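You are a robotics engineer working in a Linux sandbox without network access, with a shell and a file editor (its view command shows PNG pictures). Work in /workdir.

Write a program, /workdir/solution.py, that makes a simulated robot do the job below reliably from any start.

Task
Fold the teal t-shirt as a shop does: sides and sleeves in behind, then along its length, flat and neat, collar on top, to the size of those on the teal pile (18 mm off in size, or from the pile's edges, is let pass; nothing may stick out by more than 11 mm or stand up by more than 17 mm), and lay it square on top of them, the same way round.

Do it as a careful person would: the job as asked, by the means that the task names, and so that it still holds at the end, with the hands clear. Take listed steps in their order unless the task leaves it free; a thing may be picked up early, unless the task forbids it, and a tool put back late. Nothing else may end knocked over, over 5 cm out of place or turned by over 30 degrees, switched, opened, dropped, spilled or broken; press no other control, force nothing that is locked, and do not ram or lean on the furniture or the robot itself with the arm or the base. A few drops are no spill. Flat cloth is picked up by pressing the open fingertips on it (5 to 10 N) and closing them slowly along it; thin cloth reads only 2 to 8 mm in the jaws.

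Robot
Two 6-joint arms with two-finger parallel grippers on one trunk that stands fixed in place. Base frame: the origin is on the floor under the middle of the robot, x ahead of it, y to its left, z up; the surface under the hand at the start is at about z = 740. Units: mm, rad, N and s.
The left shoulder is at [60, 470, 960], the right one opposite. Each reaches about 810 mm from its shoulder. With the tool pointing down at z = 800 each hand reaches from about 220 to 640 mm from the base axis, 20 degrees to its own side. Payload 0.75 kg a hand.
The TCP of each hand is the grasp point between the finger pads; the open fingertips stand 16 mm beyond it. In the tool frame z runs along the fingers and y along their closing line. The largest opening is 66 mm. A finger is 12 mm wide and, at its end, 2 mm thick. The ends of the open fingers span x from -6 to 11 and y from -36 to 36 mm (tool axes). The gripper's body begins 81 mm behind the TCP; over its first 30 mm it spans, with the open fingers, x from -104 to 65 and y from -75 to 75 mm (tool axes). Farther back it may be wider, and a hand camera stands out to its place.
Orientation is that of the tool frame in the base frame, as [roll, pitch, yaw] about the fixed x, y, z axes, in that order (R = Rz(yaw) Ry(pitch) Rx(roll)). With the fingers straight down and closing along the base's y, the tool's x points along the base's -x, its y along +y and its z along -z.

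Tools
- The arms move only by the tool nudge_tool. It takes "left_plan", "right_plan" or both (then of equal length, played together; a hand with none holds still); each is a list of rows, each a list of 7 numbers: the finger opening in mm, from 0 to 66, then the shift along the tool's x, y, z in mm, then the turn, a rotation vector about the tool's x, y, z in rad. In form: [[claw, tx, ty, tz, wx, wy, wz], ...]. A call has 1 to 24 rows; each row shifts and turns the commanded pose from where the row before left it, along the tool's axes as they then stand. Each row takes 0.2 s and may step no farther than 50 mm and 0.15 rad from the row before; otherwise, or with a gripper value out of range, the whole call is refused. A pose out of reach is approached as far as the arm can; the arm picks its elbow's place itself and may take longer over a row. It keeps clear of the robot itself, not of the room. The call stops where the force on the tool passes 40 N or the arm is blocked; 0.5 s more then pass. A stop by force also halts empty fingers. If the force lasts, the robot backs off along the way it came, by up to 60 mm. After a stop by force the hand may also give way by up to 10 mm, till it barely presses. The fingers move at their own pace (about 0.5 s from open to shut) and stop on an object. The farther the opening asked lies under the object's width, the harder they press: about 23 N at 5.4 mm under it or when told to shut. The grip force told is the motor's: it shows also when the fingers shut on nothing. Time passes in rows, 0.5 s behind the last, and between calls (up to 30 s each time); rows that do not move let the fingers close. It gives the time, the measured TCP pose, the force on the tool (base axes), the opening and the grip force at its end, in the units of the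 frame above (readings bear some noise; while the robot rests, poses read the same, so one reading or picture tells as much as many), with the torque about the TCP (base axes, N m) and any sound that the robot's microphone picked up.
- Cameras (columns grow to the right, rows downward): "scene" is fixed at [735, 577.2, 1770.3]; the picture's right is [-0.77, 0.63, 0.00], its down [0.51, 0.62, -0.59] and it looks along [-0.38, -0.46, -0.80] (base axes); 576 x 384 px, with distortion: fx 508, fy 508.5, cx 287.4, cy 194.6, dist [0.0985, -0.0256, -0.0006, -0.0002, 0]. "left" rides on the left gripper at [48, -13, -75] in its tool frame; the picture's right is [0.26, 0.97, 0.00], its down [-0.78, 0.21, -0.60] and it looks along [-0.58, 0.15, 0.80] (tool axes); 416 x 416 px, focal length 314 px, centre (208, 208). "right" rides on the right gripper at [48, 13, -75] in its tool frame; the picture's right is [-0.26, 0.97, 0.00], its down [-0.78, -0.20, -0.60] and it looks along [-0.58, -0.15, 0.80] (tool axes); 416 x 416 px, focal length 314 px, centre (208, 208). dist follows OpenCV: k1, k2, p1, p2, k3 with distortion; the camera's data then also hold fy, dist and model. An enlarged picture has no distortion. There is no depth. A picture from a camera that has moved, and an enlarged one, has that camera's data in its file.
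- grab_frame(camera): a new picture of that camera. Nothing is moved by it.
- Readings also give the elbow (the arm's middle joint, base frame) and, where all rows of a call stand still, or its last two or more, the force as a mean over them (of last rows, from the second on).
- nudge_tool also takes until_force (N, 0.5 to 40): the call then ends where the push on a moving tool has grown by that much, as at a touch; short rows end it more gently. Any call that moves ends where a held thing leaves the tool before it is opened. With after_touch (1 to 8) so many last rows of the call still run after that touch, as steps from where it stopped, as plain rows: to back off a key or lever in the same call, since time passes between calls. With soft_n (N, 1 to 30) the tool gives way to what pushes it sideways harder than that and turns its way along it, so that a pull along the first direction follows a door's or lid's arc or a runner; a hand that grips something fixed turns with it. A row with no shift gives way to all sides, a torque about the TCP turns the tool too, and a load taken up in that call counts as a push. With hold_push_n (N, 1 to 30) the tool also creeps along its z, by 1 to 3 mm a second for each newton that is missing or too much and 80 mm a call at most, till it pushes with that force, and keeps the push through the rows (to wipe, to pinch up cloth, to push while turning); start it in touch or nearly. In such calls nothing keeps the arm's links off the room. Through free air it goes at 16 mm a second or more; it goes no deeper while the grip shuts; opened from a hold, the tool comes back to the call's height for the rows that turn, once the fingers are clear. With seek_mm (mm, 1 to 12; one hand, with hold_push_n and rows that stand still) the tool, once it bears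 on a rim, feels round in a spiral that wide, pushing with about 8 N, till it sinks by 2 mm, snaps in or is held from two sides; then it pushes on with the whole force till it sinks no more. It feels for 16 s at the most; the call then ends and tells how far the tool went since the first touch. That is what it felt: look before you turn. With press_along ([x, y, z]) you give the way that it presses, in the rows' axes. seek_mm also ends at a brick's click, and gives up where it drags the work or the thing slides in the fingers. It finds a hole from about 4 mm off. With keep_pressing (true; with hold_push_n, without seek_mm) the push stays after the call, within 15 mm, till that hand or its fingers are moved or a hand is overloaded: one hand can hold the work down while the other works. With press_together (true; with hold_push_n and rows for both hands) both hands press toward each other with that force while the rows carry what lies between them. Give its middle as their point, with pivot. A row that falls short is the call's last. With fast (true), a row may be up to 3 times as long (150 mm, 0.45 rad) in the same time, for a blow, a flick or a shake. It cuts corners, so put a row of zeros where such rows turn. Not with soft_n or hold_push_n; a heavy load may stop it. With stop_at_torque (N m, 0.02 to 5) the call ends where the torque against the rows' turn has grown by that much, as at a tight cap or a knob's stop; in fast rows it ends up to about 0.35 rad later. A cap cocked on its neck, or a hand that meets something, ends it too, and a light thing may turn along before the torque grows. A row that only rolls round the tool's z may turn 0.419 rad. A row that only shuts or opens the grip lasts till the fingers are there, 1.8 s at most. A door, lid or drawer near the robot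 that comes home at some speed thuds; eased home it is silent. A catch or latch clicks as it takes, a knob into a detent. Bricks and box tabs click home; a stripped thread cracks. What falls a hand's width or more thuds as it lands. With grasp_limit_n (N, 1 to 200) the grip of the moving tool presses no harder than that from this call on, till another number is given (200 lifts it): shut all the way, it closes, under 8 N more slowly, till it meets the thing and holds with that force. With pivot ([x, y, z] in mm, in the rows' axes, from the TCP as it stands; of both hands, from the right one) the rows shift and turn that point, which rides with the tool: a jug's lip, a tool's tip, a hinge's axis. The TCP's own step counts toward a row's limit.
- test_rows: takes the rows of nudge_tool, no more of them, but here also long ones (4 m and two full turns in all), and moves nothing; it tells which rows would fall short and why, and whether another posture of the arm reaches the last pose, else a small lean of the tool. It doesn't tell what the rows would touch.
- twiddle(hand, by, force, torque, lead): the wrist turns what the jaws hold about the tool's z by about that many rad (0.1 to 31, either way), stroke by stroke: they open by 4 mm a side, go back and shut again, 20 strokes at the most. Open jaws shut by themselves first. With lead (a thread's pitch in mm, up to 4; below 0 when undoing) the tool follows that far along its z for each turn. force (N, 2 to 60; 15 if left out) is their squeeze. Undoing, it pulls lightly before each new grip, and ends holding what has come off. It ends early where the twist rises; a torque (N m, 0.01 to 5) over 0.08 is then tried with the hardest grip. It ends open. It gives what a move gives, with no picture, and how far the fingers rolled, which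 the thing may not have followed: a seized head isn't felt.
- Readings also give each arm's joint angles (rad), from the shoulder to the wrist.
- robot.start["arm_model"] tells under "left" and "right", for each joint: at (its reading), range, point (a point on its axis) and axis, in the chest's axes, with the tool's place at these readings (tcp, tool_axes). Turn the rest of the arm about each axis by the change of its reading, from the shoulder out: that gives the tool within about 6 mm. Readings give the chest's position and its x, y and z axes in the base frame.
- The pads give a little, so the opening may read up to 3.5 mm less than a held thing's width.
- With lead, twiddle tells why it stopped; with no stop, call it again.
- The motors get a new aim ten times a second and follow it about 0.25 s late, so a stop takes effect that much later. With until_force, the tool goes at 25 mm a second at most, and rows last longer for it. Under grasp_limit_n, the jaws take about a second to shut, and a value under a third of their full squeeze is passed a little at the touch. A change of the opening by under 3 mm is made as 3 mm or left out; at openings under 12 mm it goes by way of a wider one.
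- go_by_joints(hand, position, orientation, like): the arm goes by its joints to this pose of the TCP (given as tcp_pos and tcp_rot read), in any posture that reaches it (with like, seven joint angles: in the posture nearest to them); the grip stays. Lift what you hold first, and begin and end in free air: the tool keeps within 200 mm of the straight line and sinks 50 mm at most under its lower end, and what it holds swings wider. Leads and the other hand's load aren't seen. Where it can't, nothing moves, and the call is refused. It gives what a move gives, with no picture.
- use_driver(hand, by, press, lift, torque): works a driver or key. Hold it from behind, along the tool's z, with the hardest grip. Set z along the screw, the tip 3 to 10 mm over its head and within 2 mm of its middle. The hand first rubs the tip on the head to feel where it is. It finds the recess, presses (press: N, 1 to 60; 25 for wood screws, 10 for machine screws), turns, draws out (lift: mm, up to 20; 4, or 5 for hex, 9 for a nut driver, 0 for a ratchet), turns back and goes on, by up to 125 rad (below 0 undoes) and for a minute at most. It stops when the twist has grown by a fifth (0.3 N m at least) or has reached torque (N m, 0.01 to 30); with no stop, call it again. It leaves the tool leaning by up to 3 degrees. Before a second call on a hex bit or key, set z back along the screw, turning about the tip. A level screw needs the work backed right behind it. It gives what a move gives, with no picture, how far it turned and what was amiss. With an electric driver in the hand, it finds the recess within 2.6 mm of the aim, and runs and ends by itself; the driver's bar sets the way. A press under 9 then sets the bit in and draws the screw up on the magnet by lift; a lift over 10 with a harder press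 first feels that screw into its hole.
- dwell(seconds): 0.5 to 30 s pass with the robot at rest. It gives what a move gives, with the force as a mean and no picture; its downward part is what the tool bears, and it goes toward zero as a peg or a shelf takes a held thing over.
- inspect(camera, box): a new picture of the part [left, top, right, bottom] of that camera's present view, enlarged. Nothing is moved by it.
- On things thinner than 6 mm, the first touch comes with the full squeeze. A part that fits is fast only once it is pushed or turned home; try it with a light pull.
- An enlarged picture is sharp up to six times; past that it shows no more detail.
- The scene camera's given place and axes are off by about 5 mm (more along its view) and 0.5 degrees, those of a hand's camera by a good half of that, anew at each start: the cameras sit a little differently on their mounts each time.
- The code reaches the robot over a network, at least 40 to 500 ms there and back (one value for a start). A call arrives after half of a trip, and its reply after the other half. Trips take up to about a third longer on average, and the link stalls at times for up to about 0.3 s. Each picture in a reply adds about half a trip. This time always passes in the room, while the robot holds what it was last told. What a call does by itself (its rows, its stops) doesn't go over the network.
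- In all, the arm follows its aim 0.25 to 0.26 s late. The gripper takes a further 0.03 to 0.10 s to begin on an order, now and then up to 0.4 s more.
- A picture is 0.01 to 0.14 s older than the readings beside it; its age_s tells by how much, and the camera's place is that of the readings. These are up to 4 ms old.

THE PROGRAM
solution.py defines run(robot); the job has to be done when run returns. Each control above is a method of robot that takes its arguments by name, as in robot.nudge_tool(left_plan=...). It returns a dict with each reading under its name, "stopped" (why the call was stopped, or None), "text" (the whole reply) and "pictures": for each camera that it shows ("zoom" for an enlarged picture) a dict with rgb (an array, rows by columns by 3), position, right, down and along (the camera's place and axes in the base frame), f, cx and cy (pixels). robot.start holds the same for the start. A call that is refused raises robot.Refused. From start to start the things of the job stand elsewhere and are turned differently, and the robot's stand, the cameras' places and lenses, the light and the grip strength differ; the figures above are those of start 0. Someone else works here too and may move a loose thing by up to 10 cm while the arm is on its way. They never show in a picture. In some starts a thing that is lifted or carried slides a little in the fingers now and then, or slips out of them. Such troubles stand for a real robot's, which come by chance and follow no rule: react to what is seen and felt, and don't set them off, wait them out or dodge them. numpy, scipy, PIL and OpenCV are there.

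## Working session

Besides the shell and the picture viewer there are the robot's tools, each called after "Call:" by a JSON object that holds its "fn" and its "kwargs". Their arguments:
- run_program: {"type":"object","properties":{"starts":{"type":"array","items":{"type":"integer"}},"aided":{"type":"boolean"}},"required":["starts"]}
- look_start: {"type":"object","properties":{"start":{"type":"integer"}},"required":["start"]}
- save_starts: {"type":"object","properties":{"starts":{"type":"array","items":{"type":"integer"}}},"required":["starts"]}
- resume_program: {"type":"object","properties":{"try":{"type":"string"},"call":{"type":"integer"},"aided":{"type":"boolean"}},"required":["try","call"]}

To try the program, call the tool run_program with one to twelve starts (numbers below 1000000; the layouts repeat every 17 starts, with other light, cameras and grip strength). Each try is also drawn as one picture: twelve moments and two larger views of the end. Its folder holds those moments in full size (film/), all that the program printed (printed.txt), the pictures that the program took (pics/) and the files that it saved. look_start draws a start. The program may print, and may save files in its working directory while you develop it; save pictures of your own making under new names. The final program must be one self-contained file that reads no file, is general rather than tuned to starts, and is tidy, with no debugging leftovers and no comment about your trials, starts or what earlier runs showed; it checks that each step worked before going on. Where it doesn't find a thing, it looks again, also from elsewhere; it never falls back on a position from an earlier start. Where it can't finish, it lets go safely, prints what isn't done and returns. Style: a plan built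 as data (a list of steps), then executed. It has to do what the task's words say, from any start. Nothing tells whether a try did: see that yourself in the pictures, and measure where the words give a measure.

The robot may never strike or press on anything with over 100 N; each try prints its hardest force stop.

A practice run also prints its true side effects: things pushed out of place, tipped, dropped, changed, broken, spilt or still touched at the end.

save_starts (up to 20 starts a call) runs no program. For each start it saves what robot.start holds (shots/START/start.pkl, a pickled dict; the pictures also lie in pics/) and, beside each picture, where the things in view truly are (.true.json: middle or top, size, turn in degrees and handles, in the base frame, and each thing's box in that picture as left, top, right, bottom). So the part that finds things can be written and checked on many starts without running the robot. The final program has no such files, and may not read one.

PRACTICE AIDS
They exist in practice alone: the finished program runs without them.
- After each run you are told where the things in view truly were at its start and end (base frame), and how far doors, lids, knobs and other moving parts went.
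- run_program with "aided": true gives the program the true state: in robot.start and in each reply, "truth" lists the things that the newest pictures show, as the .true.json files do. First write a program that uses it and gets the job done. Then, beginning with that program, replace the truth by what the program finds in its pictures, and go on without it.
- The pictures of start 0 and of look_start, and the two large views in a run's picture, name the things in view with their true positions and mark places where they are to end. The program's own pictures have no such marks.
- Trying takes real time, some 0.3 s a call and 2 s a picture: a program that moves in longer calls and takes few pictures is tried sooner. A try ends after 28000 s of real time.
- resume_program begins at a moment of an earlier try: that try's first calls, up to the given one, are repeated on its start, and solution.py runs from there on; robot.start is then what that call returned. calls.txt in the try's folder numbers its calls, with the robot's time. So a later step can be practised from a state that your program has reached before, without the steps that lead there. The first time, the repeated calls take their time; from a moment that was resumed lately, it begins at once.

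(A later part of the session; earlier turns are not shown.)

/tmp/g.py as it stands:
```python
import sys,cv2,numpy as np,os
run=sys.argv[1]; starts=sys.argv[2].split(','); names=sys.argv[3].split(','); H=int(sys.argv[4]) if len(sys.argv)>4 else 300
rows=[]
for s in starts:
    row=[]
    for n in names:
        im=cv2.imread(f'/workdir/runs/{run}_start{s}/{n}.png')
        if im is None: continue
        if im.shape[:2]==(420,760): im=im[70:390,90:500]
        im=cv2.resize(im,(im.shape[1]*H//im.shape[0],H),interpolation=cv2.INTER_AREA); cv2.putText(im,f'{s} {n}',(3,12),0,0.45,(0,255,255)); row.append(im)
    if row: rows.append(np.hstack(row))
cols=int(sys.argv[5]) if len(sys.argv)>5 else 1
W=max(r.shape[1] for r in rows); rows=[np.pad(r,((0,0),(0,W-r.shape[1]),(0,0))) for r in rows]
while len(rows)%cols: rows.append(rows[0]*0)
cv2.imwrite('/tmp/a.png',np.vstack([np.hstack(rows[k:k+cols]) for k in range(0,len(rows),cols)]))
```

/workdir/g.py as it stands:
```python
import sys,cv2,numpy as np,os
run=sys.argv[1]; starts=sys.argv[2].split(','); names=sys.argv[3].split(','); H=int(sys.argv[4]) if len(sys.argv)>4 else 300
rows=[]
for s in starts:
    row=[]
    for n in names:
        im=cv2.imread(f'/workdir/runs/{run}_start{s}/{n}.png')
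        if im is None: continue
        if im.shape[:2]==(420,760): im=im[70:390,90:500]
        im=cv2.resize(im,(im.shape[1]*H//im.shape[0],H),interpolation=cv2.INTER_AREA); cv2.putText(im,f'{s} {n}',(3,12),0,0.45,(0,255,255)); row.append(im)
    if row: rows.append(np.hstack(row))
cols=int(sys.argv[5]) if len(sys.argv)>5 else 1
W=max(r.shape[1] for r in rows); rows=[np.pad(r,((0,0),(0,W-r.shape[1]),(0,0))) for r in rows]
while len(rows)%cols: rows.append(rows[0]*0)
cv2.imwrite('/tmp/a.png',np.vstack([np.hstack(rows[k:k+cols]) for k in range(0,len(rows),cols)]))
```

Call:
{"fn": "run_program", "kwargs": {"starts": [0,1,2,3,4,6,7,9,8,13,15,16], "aided": true}}

```text
start 0: the program ran to its end; ended at 356 s after 176 calls; force stops 1, the hardest at 40 N; side effects: merch pile was pushed out of place; picture: runs/017_start0/film.png
truly, at the start (base frame, mm): teal t-shirt middle [481.0, 137.0, 766.0], its own corners (two of the hem, then the upper outer ends) [[422.0, 136.0, 746.0], [464.0, 170.0, 742.0], [478.0, 102.0, 741.0], [534.0, 273.0, 747.0]], the middle of its top edge [533.0, 158.0, 742.0], 20% lying open; blue card box right side middle [433.0, 361.0, 741.0], turned to 0.0 degrees (shut 90.0, open 0.0); blue card box right front ear middle [331.0, 361.0, 741.0], turned to -0.0 degrees (shut 90.0, open 0.0); blue card box right back ear middle [532.0, 361.0, 741.0], turned to 0.0 degrees (shut 90.0, open 0.0); blue card box middle [433.0, 480.0, 741.0], turned -90.0 degrees; blue card box front wall middle [334.0, 480.0, 741.0], turned to -0.0 degrees (shut 90.0, open 0.0); blue card box wall top middle [308.0, 480.0, 741.0], turned to -0.0 degrees (shut 90.0, open 0.0); blue card box inner wall middle [283.0, 480.0, 741.0],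 turned to 0.0 degrees (shut 90.0, open 0.0); blue card box back wall middle [532.0, 480.0, 741.0], turned to -0.0 degrees (shut 90.0, open 0.0); blue card box right lid wing middle [629.0, 371.0, 741.0], turned to 0.0 degrees (shut 90.0, open 0.0); blue card box left side middle [433.0, 599.0, 741.0], turned to 0.0 degrees (shut 90.0, open 0.0); blue card box lid middle [626.0, 480.0, 741.0], turned to 0.0 degrees (shut 90.0, open 0.0); blue card box left front ear middle [331.0, 599.0, 741.0], turned to -0.0 degrees (shut 90.0, open 0.0); blue card box left back ear middle [532.0, 599.0, 741.0], turned to 0.0 degrees (shut 90.0, open 0.0)
truly, at the end (base frame, mm): teal t-shirt middle [362.0, -194.0, 785.0], its own corners (two of the hem, then the upper outer ends) [[428.0, -139.0, 786.0], [467.0, -281.0, 762.0], [375.0, -285.0, 753.0], [254.0, -192.0, 798.0]], the middle of its top edge [467.0, -165.0, 800.0], 31% lying open; folded teal t-shirt middle [353.0, -147.0, 771.0], turned -68.0 degrees; folded teal t-shirt middle [373.0, -142.0, 750.0], turned -68.0 degrees; blue card box right front ear middle [331.0, 361.0, 741.0], turned to -0.0 degrees (shut 90.0, open 0.0); blue card box right side middle [433.0, 361.0, 741.0], turned to 0.0 degrees (shut 90.0, open 0.0)
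truly, parts that move: blue card box right side turns from 90 (shut) to 0 (open) degrees: 0 at the start, 0 to 0 on the way, 0 at the end; blue card box right front ear turns from 90 (shut) to 0 (open) degrees: -0 at the start, -0 to -0 on the way, -0 at the end; blue card box right back ear turns from 90 (shut) to 0 (open) degrees: 0 at the start, 0 to 0 on the way, 0 at the end; blue card box front wall turns from 90 (shut) to 0 (open) degrees: -0 at the start, -0 to -0 on the way, -0 at the end; blue card box wall top turns from 90 (shut) to 0 (open) degrees: -0 at the start, -0 to -0 on the way, -0 at the end; blue card box inner wall turns from 90 (shut) to 0 (open) degrees: 0 at the start, 0 to 0 on the way, 0 at the end; blue card box back wall turns from 90 (shut) to 0 (open) degrees: -0 at the start, -0 to -0 on the way, -0 at the end; blue card box right lid wing turns from 90 (shut) to 0 (open) degrees: 0 at the start, 0 to 0 on the way, 0 at the end
trouble stopped in row 13 (left hand): the force on the tool passed its limit at 40 N (the readings are from after the stop); the commanded pose is now the measured one

start 1: the program ran to its end; ended at 298 s after 127 calls; force stops 1, the hardest at 40 N; side effects: merch pile was pushed out of place; picture: runs/017_start1/film.png
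truly, at the start (base frame, mm): teal t-shirt middle [368.0, -62.0, 766.0], its own corners (two of the hem, then the upper outer ends) [[322.0, -101.0, 746.0], [333.0, -48.0, 742.0], [387.0, -91.0, 741.0], [323.0, 77.0, 747.0]], the middle of its top edge [395.0, -14.0, 742.0], 20% lying open; blue card box right front ear middle [232.0, 261.0, 741.0], turned to -0.0 degrees (shut 90.0, open 0.0); blue card box right side middle [333.0, 261.0, 741.0], turned to 0.0 degrees (shut 90.0, open 0.0); blue card box right back ear middle [432.0, 261.0, 741.0], turned to 0.0 degrees (shut 90.0, open 0.0); blue card box front wall middle [234.0, 380.0, 741.0], turned to -0.0 degrees (shut 90.0, open 0.0); folded teal t-shirt middle [460.0, -521.0, 771.0], turned -58.0 degrees; blue card box wall top middle [208.0, 380.0, 741.0], turned to -0.0 degrees (shut 90.0, open 0.0); blue card box middle [333.0, 380.0, 741.0], turned -90.0 degrees; blue card box inner wall middle [183.0, 380.0, 741.0], turned to 0.0 degrees (shut 90.0, open 0.0); folded teal t-shirt middle [466.0, -512.0, 750.0], turned -61.0 degrees; blue card box right lid wing middle [529.0, 271.0, 741.0], turned to 0.0 degrees (shut 90.0, open 0.0)
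truly, at the end (base frame, mm): teal t-shirt middle [578.0, -18.0, 757.0], its own corners (two of the hem, then the upper outer ends) [[685.0, 94.0, 779.0], [638.0, -143.0, 753.0], [537.0, -57.0, 758.0], [526.0, -12.0, 746.0]], the middle of its top edge [696.0, -47.0, 757.0], 32% lying open; folded teal t-shirt middle [357.0, -161.0, 750.0], turned -84.0 degrees; folded teal t-shirt middle [344.0, -155.0, 771.0], turned -83.0 degrees; blue card box middle [333.0, 380.0, 741.0], turned -90.0 degrees; blue card box back wall middle [433.0, 380.0, 741.0], turned to -0.0 degrees (shut 90.0, open 0.0); blue card box right side middle [333.0, 261.0, 741.0], turned to 0.0 degrees (shut 90.0, open 0.0); blue card box right back ear middle [432.0, 261.0, 741.0], turned to 0.0 degrees (shut 90.0, open 0.0); blue card box front wall middle [234.0, 380.0, 741.0], turned to -0.0 degrees (shut 90.0, open 0.0); blue card box right front ear middle [232.0, 261.0, 741.0], turned to -0.0 degrees (shut 90.0, open 0.0); blue card box left side middle [333.0, 499.0, 741.0], turned to -0.0 degrees (shut 90.0, open 0.0); blue card box lid middle [527.0, 380.0, 741.0], turned to 0.0 degrees (shut 90.0, open 0.0); blue card box left back ear middle [432.0, 499.0, 741.0], turned to 0.0 degrees (shut 90.0, open 0.0); blue card box right lid wing middle [529.0, 271.0, 741.0], turned to 0.0 degrees (shut 90.0, open 0.0); cased cassette middle [450.0, 571.0, 775.0], turned 0.0 degrees; blue card box left front ear middle [232.0, 499.0, 741.0], turned to -0.0 degrees (shut 90.0, open 0.0); blue card box left lid wing middle [529.0, 489.0, 741.0], turned to 0.0 degrees (shut 90.0, open 0.0)
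truly, parts that move: blue card box right front ear turns from 90 (shut) to 0 (open) degrees: -0 at the start, -0 to -0 on the way, -0 at the end; blue card box right side turns from 90 (shut) to 0 (open) degrees: 0 at the start, 0 to 0 on the way, 0 at the end; blue card box right back ear turns from 90 (shut) to 0 (open) degrees: 0 at the start, 0 to 0 on the way, 0 at the end; blue card box front wall turns from 90 (shut) to 0 (open) degrees: -0 at the start, -0 to -0 on the way, -0 at the end; blue card box wall top turns from 90 (shut) to 0 (open) degrees: -0 at the start, -0 to -0 on the way, 0 at the end; blue card box inner wall turns from 90 (shut) to 0 (open) degrees: 0 at the start, 0 to 0 on the way, 0 at the end; blue card box right lid wing turns from 90 (shut) to 0 (open) degrees: 0 at the start, 0 to 0 on the way, 0 at the end; blue card box back wall turns from 90 (shut) to 0 (open) degrees: -0 at the start, -0 to -0 on the way, -0 at the end
trouble stopped in row 21 (right hand): the force on the tool passed its limit at 40 N (the readings are from after the stop); the commanded pose is now the measured one

start 2: the program ran to its end; ended at 311 s after 154 calls; force stops 0; side effects: merch pile was pushed out of place; merch pile is still touched; merch tee is still touched; picture: runs/017_start2/film.png
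truly, at the start (base frame, mm): teal t-shirt middle [354.0, 35.0, 766.0], its own corners (two of the hem, then the upper outer ends) [[295.0, 24.0, 746.0], [331.0, 65.0, 742.0], [357.0, 0.0, 741.0], [383.0, 178.0, 747.0]], the middle of its top edge [401.0, 64.0, 742.0], 20% lying open; blue card box right back ear middle [432.0, 361.0, 741.0], turned to 0.0 degrees (shut 90.0, open 0.0); blue card box right side middle [333.0, 361.0, 741.0], turned to 0.0 degrees (shut 90.0, open 0.0); blue card box back wall middle [433.0, 480.0, 741.0], turned to -0.0 degrees (shut 90.0, open 0.0); blue card box right lid wing middle [529.0, 371.0, 741.0], turned to 0.0 degrees (shut 90.0, open 0.0); blue card box middle [333.0, 480.0, 741.0], turned -90.0 degrees; blue card box lid middle [527.0, 480.0, 741.0], turned to 0.0 degrees (shut 90.0, open 0.0); blue card box right front ear middle [232.0, 361.0, 741.0], turned to -0.0 degrees (shut 90.0, open 0.0); blue card box left back ear middle [432.0, 599.0, 741.0], turned to 0.0 degrees (shut 90.0, open 0.0); blue card box lid flap middle [616.0, 480.0, 741.0], turned to 0.0 degrees (shut 90.0, open 0.0); blue card box left lid wing middle [529.0, 589.0, 741.0], turned to 0.0 degrees (shut 90.0, open 0.0); blue card box left side middle [333.0, 599.0, 741.0], turned to 0.0 degrees (shut 90.0, open 0.0); blue card box inner wall middle [183.0, 480.0, 741.0], turned to 0.0 degrees (shut 90.0, open 0.0); cased cassette middle [450.0, 671.0, 775.0], turned 0.0 degrees; box leaflet middle [747.0, 480.0, 873.0], turned -90.0 degrees
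truly, at the end (base frame, mm): teal t-shirt middle [270.0, 10.0, 791.0], its own corners (two of the hem, then the upper outer ends) [[395.0, 149.0, 765.0], [367.0, -152.0, 770.0], [236.0, -2.0, 794.0], [204.0, 74.0, 791.0]], the middle of its top edge [392.0, 47.0, 787.0], 36% lying open; blue card box right side middle [333.0, 361.0, 741.0], turned to -0.0 degrees (shut 90.0, open 0.0); blue card box right back ear middle [432.0, 361.0, 741.0], turned to 0.0 degrees (shut 90.0, open 0.0); blue card box right front ear middle [232.0, 361.0, 741.0], turned to -0.0 degrees (shut 90.0, open 0.0); blue card box middle [333.0, 480.0, 741.0], turned -90.0 degrees; blue card box back wall middle [433.0, 480.0, 741.0], turned to -0.0 degrees (shut 90.0, open 0.0); blue card box right lid wing middle [529.0, 371.0, 741.0], turned to 0.0 degrees (shut 90.0, open 0.0); blue card box front wall middle [234.0, 480.0, 741.0], turned to -0.0 degrees (shut 90.0, open 0.0); blue card box wall top middle [208.0, 480.0, 741.0], turned to 0.0 degrees (shut 90.0, open 0.0); blue card box lid middle [527.0, 480.0, 741.0], turned to 0.0 degrees (shut 90.0, open 0.0); blue card box inner wall middle [183.0, 480.0, 741.0], turned to 0.0 degrees (shut 90.0, open 0.0); folded teal t-shirt middle [296.0, 17.0, 771.0], turned -90.0 degrees; blue card box left side middle [333.0, 599.0, 741.0], turned to 0.0 degrees (shut 90.0, open 0.0); blue card box left back ear middle [432.0, 599.0, 741.0], turned to 0.0 degrees (shut 90.0, open 0.0); folded teal t-shirt middle [314.0, 13.0, 750.0], turned -90.0 degrees; blue card box lid flap middle [616.0, 480.0, 741.0], turned to 0.0 degrees (shut 90.0, open 0.0)
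truly, parts that move: blue card box right back ear turns from 90 (shut) to 0 (open) degrees: 0 at the start, 0 to 0 on the way, 0 at the end; blue card box right side turns from 90 (shut) to 0 (open) degrees: 0 at the start, 0 to 0 on the way, -0 at the end; blue card box back wall turns from 90 (shut) to 0 (open) degrees: -0 at the start, -0 to -0 on the way, -0 at the end; blue card box right lid wing turns from 90 (shut) to 0 (open) degrees: 0 at the start, 0 to 0 on the way, 0 at the end; blue card box lid turns from 90 (shut) to 0 (open) degrees: 0 at the start, 0 to 0 on the way, 0 at the end; blue card box right front ear turns from 90 (shut) to 0 (open) degrees: -0 at the start, -0 to -0 on the way, -0 at the end; blue card box left back ear turns from 90 (shut) to 0 (open) degrees: 0 at the start, 0 to 0 on the way, 0 at the end; blue card box lid flap turns from 90 (shut) to 0 (open) degrees: 0 at the start, 0 to 0 on the way, 0 at the end

start 3: the program ran to its end; ended at 364 s after 169 calls; force stops 0; side effects: merch pile was pushed out of place; picture: runs/017_start3/film.png
truly, at the start (base frame, mm): teal t-shirt middle [353.0, -45.0, 766.0], its own corners (two of the hem, then the upper outer ends) [[293.0, -43.0, 746.0], [337.0, -12.0, 742.0], [348.0, -80.0, 741.0], [413.0, 88.0, 747.0]], the middle of its top edge [405.0, -27.0, 742.0], 20% lying open; blue card box right front ear middle [232.0, 261.0, 741.0], turned to -0.0 degrees (shut 90.0, open 0.0); blue card box right side middle [333.0, 261.0, 741.0], turned to 0.0 degrees (shut 90.0, open 0.0); blue card box right back ear middle [432.0, 261.0, 741.0], turned to 0.0 degrees (shut 90.0, open 0.0); blue card box front wall middle [234.0, 380.0, 741.0], turned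 to -0.0 degrees (shut 90.0, open 0.0); blue card box wall top middle [208.0, 380.0, 741.0], turned to -0.0 degrees (shut 90.0, open 0.0); blue card box inner wall middle [183.0, 380.0, 741.0], turned to 0.0 degrees (shut 90.0, open 0.0); blue card box middle [333.0, 380.0, 741.0], turned -90.0 degrees
truly, at the end (base frame, mm): teal t-shirt middle [322.0, -206.0, 790.0], its own corners (two of the hem, then the upper outer ends) [[391.0, -12.0, 754.0], [439.0, -330.0, 747.0], [296.0, -330.0, 789.0], [297.0, -91.0, 812.0]], the middle of its top edge [441.0, -238.0, 794.0], 35% lying open; blue card box middle [333.0, 380.0, 741.0], turned -90.0 degrees; blue card box right side middle [333.0, 261.0, 741.0], turned to 0.0 degrees (shut 90.0, open 0.0); blue card box back wall middle [433.0, 380.0, 741.0], turned to -0.0 degrees (shut 90.0, open 0.0); blue card box right back ear middle [432.0, 261.0, 741.0], turned to 0.0 degrees (shut 90.0, open 0.0); blue card box front wall middle [234.0, 380.0, 741.0], turned to -0.0 degrees (shut 90.0, open 0.0); blue card box right front ear middle [232.0, 261.0, 741.0], turned to -0.0 degrees (shut 90.0, open 0.0); blue card box wall top middle [208.0, 380.0, 741.0], turned to 0.0 degrees (shut 90.0, open 0.0); blue card box left side middle [333.0, 499.0, 741.0], turned to -0.0 degrees (shut 90.0, open 0.0); blue card box left back ear middle [432.0, 499.0, 741.0], turned to 0.0 degrees (shut 90.0, open 0.0); blue card box lid middle [527.0, 380.0, 741.0], turned to 0.0 degrees (shut 90.0, open 0.0); blue card box left front ear middle [232.0, 499.0, 741.0], turned to -0.0 degrees (shut 90.0, open 0.0); blue card box right lid wing middle [529.0, 271.0, 741.0], turned to 0.0 degrees (shut 90.0, open 0.0); cased cassette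 middle [450.0, 571.0, 775.0], turned 0.0 degrees; blue card box left lid wing middle [529.0, 489.0, 741.0], turned to 0.0 degrees (shut 90.0, open 0.0); memory stick pack middle [320.0, 585.0, 748.0], turned -6.0 degrees
truly, parts that move: blue card box right front ear turns from 90 (shut) to 0 (open) degrees: -0 at the start, -0 to -0 on the way, -0 at the end; blue card box right side turns from 90 (shut) to 0 (open) degrees: 0 at the start, 0 to 0 on the way, 0 at the end; blue card box right back ear turns from 90 (shut) to 0 (open) degrees: 0 at the start, 0 to 0 on the way, 0 at the end; blue card box front wall turns from 90 (shut) to 0 (open) degrees: -0 at the start, -0 to -0 on the way, -0 at the end; blue card box wall top turns from 90 (shut) to 0 (open) degrees: -0 at the start, -0 to -0 on the way, 0 at the end; blue card box inner wall turns from 90 (shut) to 0 (open) degrees: 0 at the start, 0 to 0 on the way, 0 at the end; blue card box back wall turns from 90 (shut) to 0 (open) degrees: -0 at the start, -0 to -0 on the way, -0 at the end; blue card box right lid wing turns from 90 (shut) to 0 (open) degrees: 0 at the start, 0 to 0 on the way, 0 at the end

start 4: the program ran to its end; ended at 283 s after 125 calls; force stops 1, the hardest at 40 N; side effects: merch pile was pushed out of place; picture: runs/017_start4/film.png
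truly, at the start (base frame, mm): teal t-shirt middle [352.0, -45.0, 766.0], its own corners (two of the hem, then the upper outer ends) [[296.0, -65.0, 746.0], [325.0, -20.0, 742.0], [360.0, -79.0, 741.0], [358.0, 101.0, 747.0]], the middle of its top edge [394.0, -9.0, 742.0], 21% lying open; blue card box right back ear middle [432.0, 261.0, 741.0], turned to 0.0 degrees (shut 90.0, open 0.0); blue card box right side middle [333.0, 261.0, 741.0], turned to 0.0 degrees (shut 90.0, open 0.0); blue card box right lid wing middle [529.0, 271.0, 741.0], turned to 0.0 degrees (shut 90.0, open 0.0); blue card box back wall middle [432.0, 380.0, 741.0], turned to -0.0 degrees (shut 90.0, open 0.0); blue card box middle [333.0, 380.0, 741.0], turned -90.0 degrees; blue card box lid middle [526.0, 380.0, 741.0], turned to 0.0 degrees (shut 90.0, open 0.0); blue card box lid flap middle [616.0, 380.0, 741.0], turned to 0.0 degrees (shut 90.0, open 0.0); box leaflet middle [747.0, 380.0, 873.0], turned -90.0 degrees
truly, at the end (base frame, mm): teal t-shirt middle [553.0, -4.0, 755.0], its own corners (two of the hem, then the upper outer ends) [[623.0, 134.0, 767.0], [642.0, -102.0, 773.0], [552.0, -57.0, 757.0], [515.0, -30.0, 745.0]], the middle of its top edge [672.0, 57.0, 747.0], 34% lying open; folded teal t-shirt middle [327.0, -324.0, 750.0], turned -79.0 degrees; folded teal t-shirt middle [315.0, -322.0, 771.0], turned -77.0 degrees; blue card box middle [333.0, 380.0, 741.0], turned -90.0 degrees; blue card box right side middle [333.0, 261.0, 741.0], turned to 0.0 degrees (shut 90.0, open 0.0); blue card box back wall middle [432.0, 380.0, 741.0], turned to -0.0 degrees (shut 90.0, open 0.0); blue card box right back ear middle [432.0, 261.0, 741.0], turned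 to 0.0 degrees (shut 90.0, open 0.0); blue card box lid middle [526.0, 380.0, 741.0], turned to 0.0 degrees (shut 90.0, open 0.0); blue card box right lid wing middle [529.0, 271.0, 741.0], turned to 0.0 degrees (shut 90.0, open 0.0); blue card box lid flap middle [616.0, 380.0, 741.0], turned to 0.0 degrees (shut 90.0, open 0.0)
truly, parts that move: blue card box right back ear turns from 90 (shut) to 0 (open) degrees: 0 at the start, 0 to 0 on the way, 0 at the end; blue card box right side turns from 90 (shut) to 0 (open) degrees: 0 at the start, 0 to 0 on the way, 0 at the end; blue card box right lid wing turns from 90 (shut) to 0 (open) degrees: 0 at the start, 0 to 0 on the way, 0 at the end; blue card box back wall turns from 90 (shut) to 0 (open) degrees: -0 at the start, -0 to -0 on the way, -0 at the end; blue card box lid turns from 90 (shut) to 0 (open) degrees: 0 at the start, 0 to 0 on the way, 0 at the end; blue card box lid flap turns from 90 (shut) to 0 (open) degrees: 0 at the start, 0 to 0 on the way, 0 at the end; blue card box right front ear turns from 90 (shut) to 0 (open) degrees: -0 at the start, -0 to -0 on the way, -0 at the end; blue card box front wall turns from 90 (shut) to 0 (open) degrees: -0 at the start, -0 to -0 on the way, -0 at the end
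trouble stopped in row 17 (right hand): the force on the tool passed its limit at 40 N (the readings are from after the stop); the commanded pose is now the measured one

start 6: the program ran to its end; ended at 332 s after 154 calls; force stops 1, the hardest at 40 N; side effects: merch pile was pushed out of place; picture: runs/017_start6/film.png
truly, at the start (base frame, mm): teal t-shirt middle [393.0, -25.0, 766.0], its own corners (two of the hem, then the upper outer ends) [[346.0, -60.0, 746.0], [360.0, -8.0, 742.0], [411.0, -55.0, 741.0], [357.0, 117.0, 747.0]], the middle of its top edge [423.0, 22.0, 742.0], 20% lying open; blue card box right front ear middle [282.0, 211.0, 741.0], turned to -0.0 degrees (shut 90.0, open 0.0); blue card box right side middle [383.0, 211.0, 741.0], turned to 0.0 degrees (shut 90.0, open 0.0); blue card box right back ear middle [482.0, 211.0, 741.0], turned to 0.0 degrees (shut 90.0, open 0.0); blue card box front wall middle [284.0, 330.0, 741.0], turned to -0.0 degrees (shut 90.0, open 0.0); blue card box wall top middle [258.0, 330.0, 741.0], turned to -0.0 degrees (shut 90.0, open 0.0); blue card box inner wall middle [233.0, 330.0, 741.0], turned to 0.0 degrees (shut 90.0, open 0.0); blue card box middle [383.0, 330.0, 741.0], turned -90.0 degrees; blue card box back wall middle [483.0, 330.0, 741.0], turned to -0.0 degrees (shut 90.0, open 0.0)
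truly, at the end (base frame, mm): teal t-shirt middle [292.0, 1.0, 793.0], its own corners (two of the hem, then the upper outer ends) [[310.0, 22.0, 789.0], [437.0, -106.0, 752.0], [237.0, -86.0, 776.0], [261.0, 52.0, 787.0]], the middle of its top edge [416.0, 6.0, 789.0], 31% lying open; blue card box middle [383.0, 330.0, 741.0], turned -90.0 degrees; blue card box front wall middle [284.0, 330.0, 741.0], turned to -0.0 degrees (shut 90.0, open 0.0); blue card box wall top middle [258.0, 330.0, 741.0], turned to 0.0 degrees (shut 90.0, open 0.0); blue card box inner wall middle [233.0, 330.0, 741.0], turned to 0.0 degrees (shut 90.0, open 0.0); blue card box right side middle [383.0, 211.0, 741.0], turned to -0.0 degrees (shut 90.0, open 0.0); blue card box left side middle [383.0, 449.0, 741.0], turned to 0.0 degrees (shut 90.0, open 0.0); blue card box right front ear middle [282.0, 211.0, 741.0], turned to -0.0 degrees (shut 90.0, open 0.0); blue card box left front ear middle [282.0, 449.0, 741.0], turned to -0.0 degrees (shut 90.0, open 0.0); blue card box back wall middle [483.0, 330.0, 741.0], turned to -0.0 degrees (shut 90.0, open 0.0); blue card box right back ear middle [482.0, 211.0, 741.0], turned to 0.0 degrees (shut 90.0, open 0.0); blue card box left back ear middle [482.0, 449.0, 741.0], turned to 0.0 degrees (shut 90.0, open 0.0); memory stick pack middle [370.0, 535.0, 748.0], turned -6.0 degrees; cased cassette middle [500.0, 521.0, 775.0], turned 0.0 degrees; badge tin middle [270.0, 535.0, 749.0], turned -78.0 degrees; blue card box lid middle [577.0, 330.0, 741.0], turned to 0.0 degrees (shut 90.0, open 0.0)
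truly, parts that move: blue card box right front ear turns from 90 (shut) to 0 (open) degrees: -0 at the start, -0 to -0 on the way, -0 at the end; blue card box right side turns from 90 (shut) to 0 (open) degrees: 0 at the start, 0 to 0 on the way, -0 at the end; blue card box right back ear turns from 90 (shut) to 0 (open) degrees: 0 at the start, 0 to 0 on the way, 0 at the end; blue card box front wall turns from 90 (shut) to 0 (open) degrees: -0 at the start, -0 to -0 on the way, -0 at the end; blue card box wall top turns from 90 (shut) to 0 (open) degrees: -0 at the start, -0 to -0 on the way, 0 at the end; blue card box inner wall turns from 90 (shut) to 0 (open) degrees: 0 at the start, 0 to 0 on the way, 0 at the end; blue card box back wall turns from 90 (shut) to 0 (open) degrees: -0 at the start, -0 to -0 on the way, -0 at the end; blue card box left side turns from 90 (shut) to 0 (open) degrees: 0 at the start, 0 to 0 on the way, 0 at the end

start 7: the program ran to its end; ended at 409 s after 194 calls; force stops 1, the hardest at 40 N; side effects: none; picture: runs/017_start7/film.png
truly, at the start (base frame, mm): teal t-shirt middle [523.0, 88.0, 766.0], its own corners (two of the hem, then the upper outer ends) [[463.0, 86.0, 746.0], [504.0, 120.0, 742.0], [520.0, 53.0, 741.0], [573.0, 225.0, 747.0]], the middle of its top edge [574.0, 110.0, 742.0], 20% lying open; blue card box right front ear middle [332.0, 411.0, 741.0], turned to -0.0 degrees (shut 90.0, open 0.0); blue card box right side middle [433.0, 411.0, 741.0], turned to 0.0 degrees (shut 90.0, open 0.0); blue card box right back ear middle [532.0, 411.0, 741.0], turned to 0.0 degrees (shut 90.0, open 0.0); folded teal t-shirt middle [401.0, -412.0, 771.0], turned -104.0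 degrees; blue card box front wall middle [334.0, 530.0, 741.0], turned to -0.0 degrees (shut 90.0, open 0.0); blue card box wall top middle [308.0, 530.0, 741.0], turned to -0.0 degrees (shut 90.0, open 0.0); blue card box inner wall middle [283.0, 530.0, 741.0], turned to 0.0 degrees (shut 90.0, open 0.0); folded teal t-shirt middle [411.0, -414.0, 750.0], turned -107.0 degrees; blue card box middle [433.0, 530.0, 741.0], turned -90.0 degrees
truly, at the end (base frame, mm): teal t-shirt middle [366.0, -424.0, 793.0], its own corners (two of the hem, then the upper outer ends) [[421.0, -345.0, 804.0], [421.0, -574.0, 755.0], [312.0, -437.0, 791.0], [361.0, -281.0, 775.0]], the middle of its top edge [471.0, -459.0, 796.0], 30% lying open; blue card box right front ear middle [332.0, 411.0, 741.0], turned to -0.0 degrees (shut 90.0, open 0.0); blue card box right side middle [433.0, 411.0, 741.0], turned to 0.0 degrees (shut 90.0, open 0.0); blue card box right back ear middle [532.0, 411.0, 741.0], turned to 0.0 degrees (shut 90.0, open 0.0); blue card box front wall middle [334.0, 530.0, 741.0], turned to -0.0 degrees (shut 90.0, open 0.0); blue card box wall top middle [308.0, 530.0, 741.0], turned to -0.0 degrees (shut 90.0, open 0.0); blue card box inner wall middle [283.0, 530.0, 741.0], turned to 0.0 degrees (shut 90.0, open 0.0); folded teal t-shirt middle [394.0, -412.0, 771.0], turned -105.0 degrees; blue card box right lid wing middle [629.0, 421.0, 741.0], turned to 0.0 degrees (shut 90.0, open 0.0); folded teal t-shirt middle [410.0, -421.0, 750.0], turned -108.0 degrees
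truly, parts that move: blue card box right front ear turns from 90 (shut) to 0 (open) degrees: -0 at the start, -0 to -0 on the way, -0 at the end; blue card box right side turns from 90 (shut) to 0 (open) degrees: 0 at the start, 0 to 0 on the way, 0 at the end; blue card box right back ear turns from 90 (shut) to 0 (open) degrees: 0 at the start, 0 to 0 on the way, 0 at the end; blue card box front wall turns from 90 (shut) to 0 (open) degrees: -0 at the start, -0 to -0 on the way, -0 at the end; blue card box wall top turns from 90 (shut) to 0 (open) degrees: -0 at the start, -0 to -0 on the way, -0 at the end; blue card box inner wall turns from 90 (shut) to 0 (open) degrees: 0 at the start, 0 to 0 on the way, 0 at the end; blue card box back wall turns from 90 (shut) to 0 (open) degrees: -0 at the start, -0 to -0 on the way, -0 at the end; blue card box right lid wing turns from 90 (shut) to 0 (open) degrees: 0 at the start, 0 to 0 on the way, 0 at the end

start 9: the program crashed; ended at 212 s after 94 calls; force stops 0; side effects: none; picture: runs/017_start9/film.png
truly, at the start (base frame, mm): teal t-shirt middle [423.0, 118.0, 766.0], its own corners (two of the hem, then the upper outer ends) [[365.0, 104.0, 746.0], [399.0, 146.0, 742.0], [428.0, 83.0, 741.0], [446.0, 262.0, 747.0]], the middle of its top edge [469.0, 149.0, 742.0], 20% lying open; blue card box right front ear middle [331.0, 361.0, 741.0], turned to -0.0 degrees (shut 90.0, open 0.0); blue card box right side middle [433.0, 361.0, 741.0], turned to 0.0 degrees (shut 90.0, open 0.0); blue card box right back ear middle [532.0, 361.0, 741.0], turned to 0.0 degrees (shut 90.0, open 0.0); blue card box front wall middle [334.0, 480.0, 741.0], turned to -0.0 degrees (shut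 90.0, open 0.0); blue card box wall top middle [308.0, 480.0, 741.0], turned to -0.0 degrees (shut 90.0, open 0.0); blue card box middle [433.0, 480.0, 741.0], turned -90.0 degrees; blue card box inner wall middle [283.0, 480.0, 741.0], turned to 0.0 degrees (shut 90.0, open 0.0); blue card box right lid wing middle [629.0, 371.0, 741.0], turned to 0.0 degrees (shut 90.0, open 0.0); blue card box back wall middle [532.0, 480.0, 741.0], turned to -0.0 degrees (shut 90.0, open 0.0)
truly, at the end (base frame, mm): teal t-shirt middle [444.0, -10.0, 751.0], its own corners (two of the hem, then the upper outer ends) [[609.0, 121.0, 758.0], [605.0, -134.0, 755.0], [369.0, -44.0, 789.0], [374.0, -5.0, 761.0]], the middle of its top edge [243.0, -5.0, 746.0], 52% lying open; blue card box right side middle [433.0, 361.0, 741.0], turned to 0.0 degrees (shut 90.0, open 0.0); blue card box right back ear middle [532.0, 361.0, 741.0], turned to 0.0 degrees (shut 90.0, open 0.0)
truly, parts that move: blue card box right front ear turns from 90 (shut) to 0 (open) degrees: -0 at the start, -0 to -0 on the way, -0 at the end; blue card box right side turns from 90 (shut) to 0 (open) degrees: 0 at the start, 0 to 0 on the way, 0 at the end; blue card box right back ear turns from 90 (shut) to 0 (open) degrees: 0 at the start, 0 to 0 on the way, 0 at the end; blue card box front wall turns from 90 (shut) to 0 (open) degrees: -0 at the start, -0 to -0 on the way, -0 at the end; blue card box wall top turns from 90 (shut) to 0 (open) degrees: -0 at the start, -0 to -0 on the way, -0 at the end; blue card box inner wall turns from 90 (shut) to 0 (open) degrees: 0 at the start, 0 to 0 on the way, 0 at the end; blue card box right lid wing turns from 90 (shut) to 0 (open) degrees: 0 at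 the start, 0 to 0 on the way, 0 at the end; blue card box back wall turns from 90 (shut) to 0 (open) degrees: -0 at the start, -0 to -0 on the way, -0 at the end
ain
  File "<frozen runpy>", line 88, in _run_code
  File "solution.py", line 842, in run
    for step in (lay,sleeves,hems,chest,transfer): views=step(a,robot,V,views)
                                                         ~~~~^^^^^^^^^^^^^^^^^
  File "solution.py", line 773, in hems
    m=strip_in(views,O+u*200); E=half_widths(m,O,u,(25,65,120,200,280,350,410)); log('EDGES',E); poses={}; ways={}
                                 ~~~~~~~~~~~^^^^^^^^^^^^^^^^^^^^^^^^^^^^^^^^^^^
  File "solution.py", line 769, in half_widths
    return {h:np.array([(ends_on(m,O+u*t,-across(u)*s)[1]-O)@across(u)*-s for t in S]).round() for h,s in SIDE.items()}
                         ~~~~~~~^^^^^^^^^^^^^^^^^^^^^^
  File "solution.py", line 601, in ends_on
    P=MAP[mask]-p; t=(P@d)[np.abs(P@across(d))<6]; return p+d*np.percentile(t,0.3),p+d*np.percentile(t,99.7)
                                                              ~~~~~~~~~~~~~^^^^^^^
    return _quantile_unchecked(
        a, q, axis, out, overwrite_input, method, keepdims, weights)
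    return _ureduce(a,
                    func=_quantile_ureduce_func,
    ...<5 lines>...
                    overwrite_input=overwrite_input,
                    method=method)
    r = func(a, **kwargs)
    result = _quantile(arr,
                       quantiles=q,
    ...<2 lines>...
                       out=out,
                       weights=wgt)
    slices_having_nans = np.isnan(arr[-1, ...])
                                  ~~~^^^^^^^^^
IndexError: index -1 is out of bounds for axis 0 with size 0

start 8: the program ran to its end; ended at 368 s after 159 calls; force stops 1, the hardest at 40 N; side effects: merch pile was pushed out of place; merch pile was pushed out of place; picture: runs/017_start8/film.png
truly, at the start (base frame, mm): teal t-shirt middle [456.0, 96.0, 766.0], its own corners (two of the hem, then the upper outer ends) [[402.0, 71.0, 746.0], [426.0, 119.0, 742.0], [468.0, 63.0, 741.0], [447.0, 242.0, 747.0]], the middle of its top edge [494.0, 136.0, 742.0], 20% lying open; blue card box right side middle [433.0, 311.0, 741.0], turned to 0.0 degrees (shut 90.0, open 0.0); blue card box right front ear middle [332.0, 311.0, 741.0], turned to -0.0 degrees (shut 90.0, open 0.0); blue card box right back ear middle [532.0, 311.0, 741.0], turned to 0.0 degrees (shut 90.0, open 0.0); blue card box middle [433.0, 430.0, 741.0], turned -90.0 degrees; blue card box front wall middle [334.0, 430.0, 741.0], turned to -0.0 degrees (shut 90.0, open 0.0); blue card box wall top middle [308.0, 430.0, 741.0], turned to -0.0 degrees (shut 90.0, open 0.0); blue card box inner wall middle [283.0, 430.0, 741.0], turned to 0.0 degrees (shut 90.0, open 0.0); blue card box back wall middle [533.0, 430.0, 741.0], turned to -0.0 degrees (shut 90.0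, open 0.0); blue card box right lid wing middle [629.0, 321.0, 741.0], turned to 0.0 degrees (shut 90.0, open 0.0); blue card box lid middle [627.0, 430.0, 741.0], turned to 0.0 degrees (shut 90.0, open 0.0); blue card box left side middle [433.0, 549.0, 741.0], turned to 0.0 degrees (shut 90.0, open 0.0); blue card box left back ear middle [532.0, 549.0, 741.0], turned to 0.0 degrees (shut 90.0, open 0.0)
truly, at the end (base frame, mm): teal t-shirt middle [308.0, 44.0, 792.0], its own corners (two of the hem, then the upper outer ends) [[437.0, 151.0, 759.0], [437.0, -54.0, 764.0], [260.0, 33.0, 795.0], [269.0, 35.0, 786.0]], the middle of its top edge [417.0, 39.0, 789.0], 35% lying open; blue card box right front ear middle [332.0, 311.0, 741.0], turned to -0.0 degrees (shut 90.0, open 0.0); blue card box right side middle [433.0, 311.0, 741.0], turned to -0.0 degrees (shut 90.0, open 0.0); blue card box front wall middle [334.0, 430.0, 741.0], turned to -0.0 degrees (shut 90.0, open 0.0); blue card box wall top middle [308.0, 430.0, 741.0], turned to 0.0 degrees (shut 90.0, open 0.0); blue card box inner wall middle [283.0, 430.0, 741.0], turned to 0.0 degrees (shut 90.0, open 0.0); blue card box middle [433.0, 430.0, 741.0], turned -90.0 degrees; blue card box right back ear middle [532.0, 311.0, 741.0], turned to 0.0 degrees (shut 90.0, open 0.0); blue card box back wall middle [533.0, 430.0, 741.0], turned to -0.0 degrees (shut 90.0, open 0.0); blue card box left front ear middle [332.0, 549.0, 741.0], turned to -0.0 degrees (shut 90.0, open 0.0); blue card box left side middle [433.0, 549.0, 741.0], turned to 0.0 degrees (shut 90.0, open 0.0); folded teal t-shirt middle [306.0, 49.0, 771.0], turned -80.0 degrees; blue card box right lid wing middle [629.0,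 321.0, 741.0], turned to 0.0 degrees (shut 90.0, open 0.0); blue card box left back ear middle [532.0, 549.0, 741.0], turned to 0.0 degrees (shut 90.0, open 0.0); blue card box lid middle [627.0, 430.0, 741.0], turned to 0.0 degrees (shut 90.0, open 0.0); badge tin middle [320.0, 635.0, 749.0], turned -78.0 degrees
truly, parts that move: blue card box right side turns from 90 (shut) to 0 (open) degrees: 0 at the start, 0 to 0 on the way, -0 at the end; blue card box right front ear turns from 90 (shut) to 0 (open) degrees: -0 at the start, -0 to -0 on the way, -0 at the end; blue card box right back ear turns from 90 (shut) to 0 (open) degrees: 0 at the start, 0 to 0 on the way, 0 at the end; blue card box front wall turns from 90 (shut) to 0 (open) degrees: -0 at the start, -0 to -0 on the way, -0 at the end; blue card box wall top turns from 90 (shut) to 0 (open) degrees: -0 at the start, -0 to -0 on the way, 0 at the end; blue card box inner wall turns from 90 (shut) to 0 (open) degrees: 0 at the start, 0 to 0 on the way, 0 at the end; blue card box back wall turns from 90 (shut) to 0 (open) degrees: -0 at the start, -0 to -0 on the way, -0 at the end; blue card box right lid wing turns from 90 (shut) to 0 (open) degrees: 0 at the start, 0 to 0 on the way, 0 at the end

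start 13: the program ran to its end; ended at 379 s after 178 calls; force stops 0; side effects: none; picture: runs/017_start13/film.png
truly, at the start (base frame, mm): teal t-shirt middle [475.0, 42.0, 766.0], its own corners (two of the hem, then the upper outer ends) [[434.0, -2.0, 746.0], [439.0, 52.0, 742.0], [497.0, 15.0, 741.0], [414.0, 174.0, 747.0]], the middle of its top edge [495.0, 93.0, 742.0], 20% lying open; blue card box right front ear middle [282.0, 311.0, 741.0], turned to -0.0 degrees (shut 90.0, open 0.0); blue card box right side middle [383.0, 311.0, 741.0], turned to 0.0 degrees (shut 90.0, open 0.0); blue card box right back ear middle [482.0, 311.0, 741.0], turned to 0.0 degrees (shut 90.0, open 0.0); blue card box front wall middle [284.0, 430.0, 741.0], turned to -0.0 degrees (shut 90.0, open 0.0); blue card box middle [383.0, 430.0, 741.0], turned -90.0 degrees; blue card box wall top middle [258.0, 430.0, 741.0], turned to -0.0 degrees (shut 90.0, open 0.0); blue card box inner wall middle [233.0, 430.0, 741.0], turned to 0.0 degrees (shut 90.0, open 0.0); blue card box right lid wing middle [579.0, 321.0, 741.0], turned to 0.0 degrees (shut 90.0, open 0.0); blue card box back wall middle [483.0, 430.0, 741.0], turned to -0.0 degrees (shut 90.0, open 0.0)
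truly, at the end (base frame, mm): teal t-shirt middle [436.0, -543.0, 791.0], its own corners (two of the hem, then the upper outer ends) [[549.0, -422.0, 743.0], [505.0, -725.0, 767.0], [333.0, -632.0, 793.0], [395.0, -533.0, 793.0]], the middle of its top edge [541.0, -571.0, 787.0], 34% lying open; blue card box right side middle [383.0, 311.0, 741.0], turned to -0.0 degrees (shut 90.0, open 0.0); blue card box right front ear middle [282.0, 311.0, 741.0], turned to -0.0 degrees (shut 90.0, open 0.0); blue card box middle [383.0, 430.0, 741.0], turned -90.0 degrees; blue card box front wall middle [284.0, 430.0, 741.0], turned to -0.0 degrees (shut 90.0, open 0.0); blue card box wall top middle [258.0, 430.0, 741.0], turned to 0.0 degrees (shut 90.0, open 0.0); blue card box right back ear middle [482.0, 311.0, 741.0], turned to 0.0 degrees (shut 90.0, open 0.0); blue card box inner wall middle [233.0, 430.0, 741.0], turned to 0.0 degrees (shut 90.0, open 0.0); blue card box back wall middle [483.0, 430.0, 741.0], turned to -0.0 degrees (shut 90.0, open 0.0); blue card box right lid wing middle [579.0, 321.0, 741.0], turned to 0.0 degrees (shut 90.0, open 0.0); blue card box lid middle [577.0, 430.0, 741.0], turned to 0.0 degrees (shut 90.0, open 0.0); folded teal t-shirt middle [454.0, -577.0, 771.0], turned -112.0 degrees; folded teal t-shirt middle [463.0, -572.0, 750.0], turned -116.0 degrees
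truly, parts that move: blue card box right front ear turns from 90 (shut) to 0 (open) degrees: -0 at the start, -0 to -0 on the way, -0 at the end; blue card box right side turns from 90 (shut) to 0 (open) degrees: 0 at the start, 0 to 0 on the way, -0 at the end; blue card box right back ear turns from 90 (shut) to 0 (open) degrees: 0 at the start, 0 to 0 on the way, 0 at the end; blue card box front wall turns from 90 (shut) to 0 (open) degrees: -0 at the start, -0 to -0 on the way, -0 at the end; blue card box wall top turns from 90 (shut) to 0 (open) degrees: -0 at the start, -0 to -0 on the way, 0 at the end; blue card box inner wall turns from 90 (shut) to 0 (open) degrees: 0 at the start, 0 to 0 on the way, 0 at the end; blue card box right lid wing turns from 90 (shut) to 0 (open) degrees: 0 at the start, 0 to 0 on the way, 0 at the end; blue card box back wall turns from 90 (shut) to 0 (open) degrees: -0 at the start, -0 to -0 on the way, -0 at the end

start 15: the program ran to its end; ended at 287 s after 136 calls; force stops 0; side effects: merch pile was pushed out of place; merch pile was pushed out of place; picture: runs/017_start15/film.png
truly, at the start (base frame, mm): teal t-shirt middle [490.0, -160.0, 766.0], its own corners (two of the hem, then the upper outer ends) [[438.0, -190.0, 746.0], [458.0, -140.0, 742.0], [504.0, -192.0, 741.0], [470.0, -16.0, 747.0]], the middle of its top edge [525.0, -117.0, 742.0], 21% lying open; blue card box right front ear middle [332.0, 161.0, 741.0], turned to -0.0 degrees (shut 90.0, open 0.0); blue card box right side middle [433.0, 161.0, 741.0], turned to 0.0 degrees (shut 90.0, open 0.0); blue card box right back ear middle [532.0, 161.0, 741.0], turned to 0.0 degrees (shut 90.0, open 0.0); blue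 card box front wall middle [334.0, 280.0, 741.0], turned to -0.0 degrees (shut 90.0, open 0.0); blue card box wall top middle [308.0, 280.0, 741.0], turned to -0.0 degrees (shut 90.0, open 0.0); blue card box inner wall middle [283.0, 280.0, 741.0], turned to 0.0 degrees (shut 90.0, open 0.0); blue card box middle [433.0, 280.0, 741.0], turned -90.0 degrees; blue card box back wall middle [533.0, 280.0, 741.0], turned to -0.0 degrees (shut 90.0, open 0.0); blue card box right lid wing middle [629.0, 171.0, 741.0], turned to 0.0 degrees (shut 90.0, open 0.0)
truly, at the end (base frame, mm): teal t-shirt middle [444.0, -287.0, 785.0], its own corners (two of the hem, then the upper outer ends) [[318.0, -171.0, 742.0], [588.0, -279.0, 768.0], [442.0, -307.0, 790.0], [392.0, -318.0, 782.0]], the middle of its top edge [505.0, -194.0, 743.0], 29% lying open; blue card box front wall middle [335.0, 275.0, 742.0], turned to -0.1 degrees (shut 90.0, open 0.0); blue card box middle [434.0, 276.0, 742.0], turned -89.0 degrees; blue card box wall top middle [309.0, 274.0, 742.0], turned to -0.0 degrees (shut 90.0, open 0.0); blue card box inner wall middle [284.0, 274.0, 742.0], turned to -0.0 degrees (shut 90.0, open 0.0); blue card box back wall middle [534.0, 278.0, 742.0], turned to 0.1 degrees (shut 90.0, open 0.0); blue card box right front ear middle [335.0, 156.0, 742.0], turned to 0.1 degrees (shut 90.0, open 0.0); blue card box right side middle [436.0, 157.0, 742.0], turned to -0.4 degrees (shut 90.0, open 0.0); blue card box right back ear middle [535.0, 159.0, 742.0], turned to 0.1 degrees (shut 90.0, open 0.0); blue card box left lid wing middle [629.0, 388.0, 742.0], turned to 0.0 degrees (shut 90.0, open 0.0); blue card box lid middle [628.0, 279.0, 742.0], turned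 to -0.1 degrees (shut 90.0, open 0.0); folded teal t-shirt middle [450.0, -342.0, 771.0], turned -38.0 degrees; folded teal t-shirt middle [521.0, -413.0, 750.0], turned -60.0 degrees; blue card box right lid wing middle [632.0, 170.0, 742.0], turned to -0.0 degrees (shut 90.0, open 0.0)
truly, parts that move: blue card box right front ear turns from 90 (shut) to 0 (open) degrees: -0 at the start, -0 to 0.1 on the way, 0.1 at the end; blue card box right side turns from 90 (shut) to 0 (open) degrees: 0 at the start, -0.4 to 0 on the way, -0.4 at the end; blue card box right back ear turns from 90 (shut) to 0 (open) degrees: 0 at the start, 0 to 0.1 on the way, 0.1 at the end; blue card box front wall turns from 90 (shut) to 0 (open) degrees: -0 at the start, -0.1 to -0 on the way, -0.1 at the end; blue card box wall top turns from 90 (shut) to 0 (open) degrees: -0 at the start, -0 to -0 on the way, -0 at the end; blue card box inner wall turns from 90 (shut) to 0 (open) degrees: 0 at the start, 0 to 0 on the way, -0 at the end; blue card box back wall turns from 90 (shut) to 0 (open) degrees: -0 at the start, -0 to 0.1 on the way, 0.1 at the end; blue card box right lid wing turns from 90 (shut) to 0 (open) degrees: 0 at the start, -0.3 to 0 on the way, -0 at the end

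start 16: the program ran to its end; ended at 343 s after 152 calls; force stops 0; side effects: merch pile was pushed out of place; picture: runs/017_start16/film.png
truly, at the start (base frame, mm): teal t-shirt middle [544.0, 92.0, 766.0], its own corners (two of the hem, then the upper outer ends) [[484.0, 89.0, 746.0], [525.0, 124.0, 742.0], [542.0, 57.0, 741.0], [592.0, 230.0, 747.0]], the middle of its top edge [594.0, 114.0, 742.0], 20% lying open; blue card box right front ear middle [332.0, 361.0, 741.0], turned to -0.0 degrees (shut 90.0, open 0.0); blue card box right side middle [433.0, 361.0, 741.0], turned to 0.0 degrees (shut 90.0, open 0.0); blue card box right back ear middle [532.0, 361.0, 741.0], turned to 0.0 degrees (shut 90.0, open 0.0); blue card box front wall middle [334.0, 480.0, 741.0], turned to -0.0 degrees (shut 90.0, open 0.0); blue card box wall top middle [308.0, 480.0, 741.0], turned to -0.0 degrees (shut 90.0, open 0.0); blue card box inner wall middle [283.0, 480.0, 741.0], turned to 0.0 degrees (shut 90.0, open 0.0); blue card box middle [433.0, 480.0, 741.0], turned -90.0 degrees
truly, at the end (base frame, mm): teal t-shirt middle [283.0, 12.0, 796.0], its own corners (two of the hem, then the upper outer ends) [[403.0, 142.0, 742.0], [341.0, -123.0, 772.0], [237.0, -16.0, 795.0], [231.0, 50.0, 788.0]], the middle of its top edge [391.0, 4.0, 795.0], 29% lying open; blue card box right front ear middle [332.0, 361.0, 741.0], turned to -0.0 degrees (shut 90.0, open 0.0); blue card box right side middle [433.0, 361.0, 741.0], turned to 0.0 degrees (shut 90.0, open 0.0); blue card box front wall middle [334.0, 480.0, 741.0], turned to -0.0 degrees (shut 90.0, open 0.0); blue card box wall top middle [308.0, 480.0, 741.0], turned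 to -0.0 degrees (shut 90.0, open 0.0); blue card box inner wall middle [283.0, 480.0, 741.0], turned to 0.0 degrees (shut 90.0, open 0.0); blue card box middle [433.0, 480.0, 741.0], turned -90.0 degrees; blue card box right back ear middle [532.0, 361.0, 741.0], turned to 0.0 degrees (shut 90.0, open 0.0); blue card box back wall middle [533.0, 480.0, 741.0], turned to -0.0 degrees (shut 90.0, open 0.0); folded teal t-shirt middle [327.0, 6.0, 771.0], turned -91.0 degrees; blue card box left front ear middle [332.0, 599.0, 741.0], turned to -0.0 degrees (shut 90.0, open 0.0); blue card box right lid wing middle [629.0, 371.0, 741.0], turned to 0.0 degrees (shut 90.0, open 0.0); blue card box left side middle [433.0, 599.0, 741.0], turned to 0.0 degrees (shut 90.0, open 0.0); folded teal t-shirt middle [340.0, 1.0, 750.0], turned -90.0 degrees; blue card box lid middle [627.0, 480.0, 741.0], turned to 0.0 degrees (shut 90.0, open 0.0); blue card box left back ear middle [532.0, 599.0, 741.0], turned to 0.0 degrees (shut 90.0, open 0.0)
truly, parts that move: blue card box right front ear turns from 90 (shut) to 0 (open) degrees: -0 at the start, -0 to -0 on the way, -0 at the end; blue card box right side turns from 90 (shut) to 0 (open) degrees: 0 at the start, 0 to 0 on the way, 0 at the end; blue card box right back ear turns from 90 (shut) to 0 (open) degrees: 0 at the start, 0 to 0 on the way, 0 at the end; blue card box front wall turns from 90 (shut) to 0 (open) degrees: -0 at the start, -0 to -0 on the way, -0 at the end; blue card box wall top turns from 90 (shut) to 0 (open) degrees: -0 at the start, -0 to -0 on the way, -0 at the end; blue card box inner wall turns from 90 (shut) to 0 (open) degrees: 0 at the start, 0 to 0 on the way, 0 at the end; blue card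 box back wall turns from 90 (shut) to 0 (open) degrees: -0 at the start, -0 to -0 on the way, -0 at the end; blue card box right lid wing turns from 90 (shut) to 0 (open) degrees: 0 at the start, 0 to 0 on the way, 0 at the end
```

```bash
cd /workdir; python3 g.py 017 0,1,2,3,4,6 m4,m5,f0,f1,f2,g0,g1 262 2>/dev/null; cp /tmp/a.png /tmp/b.png;  python3 g.py 017 7,9,8,13,15,16 m4,m5,f0,f1,f2,g0,g1 262 2>/dev/null
```

```text
(no output)
```

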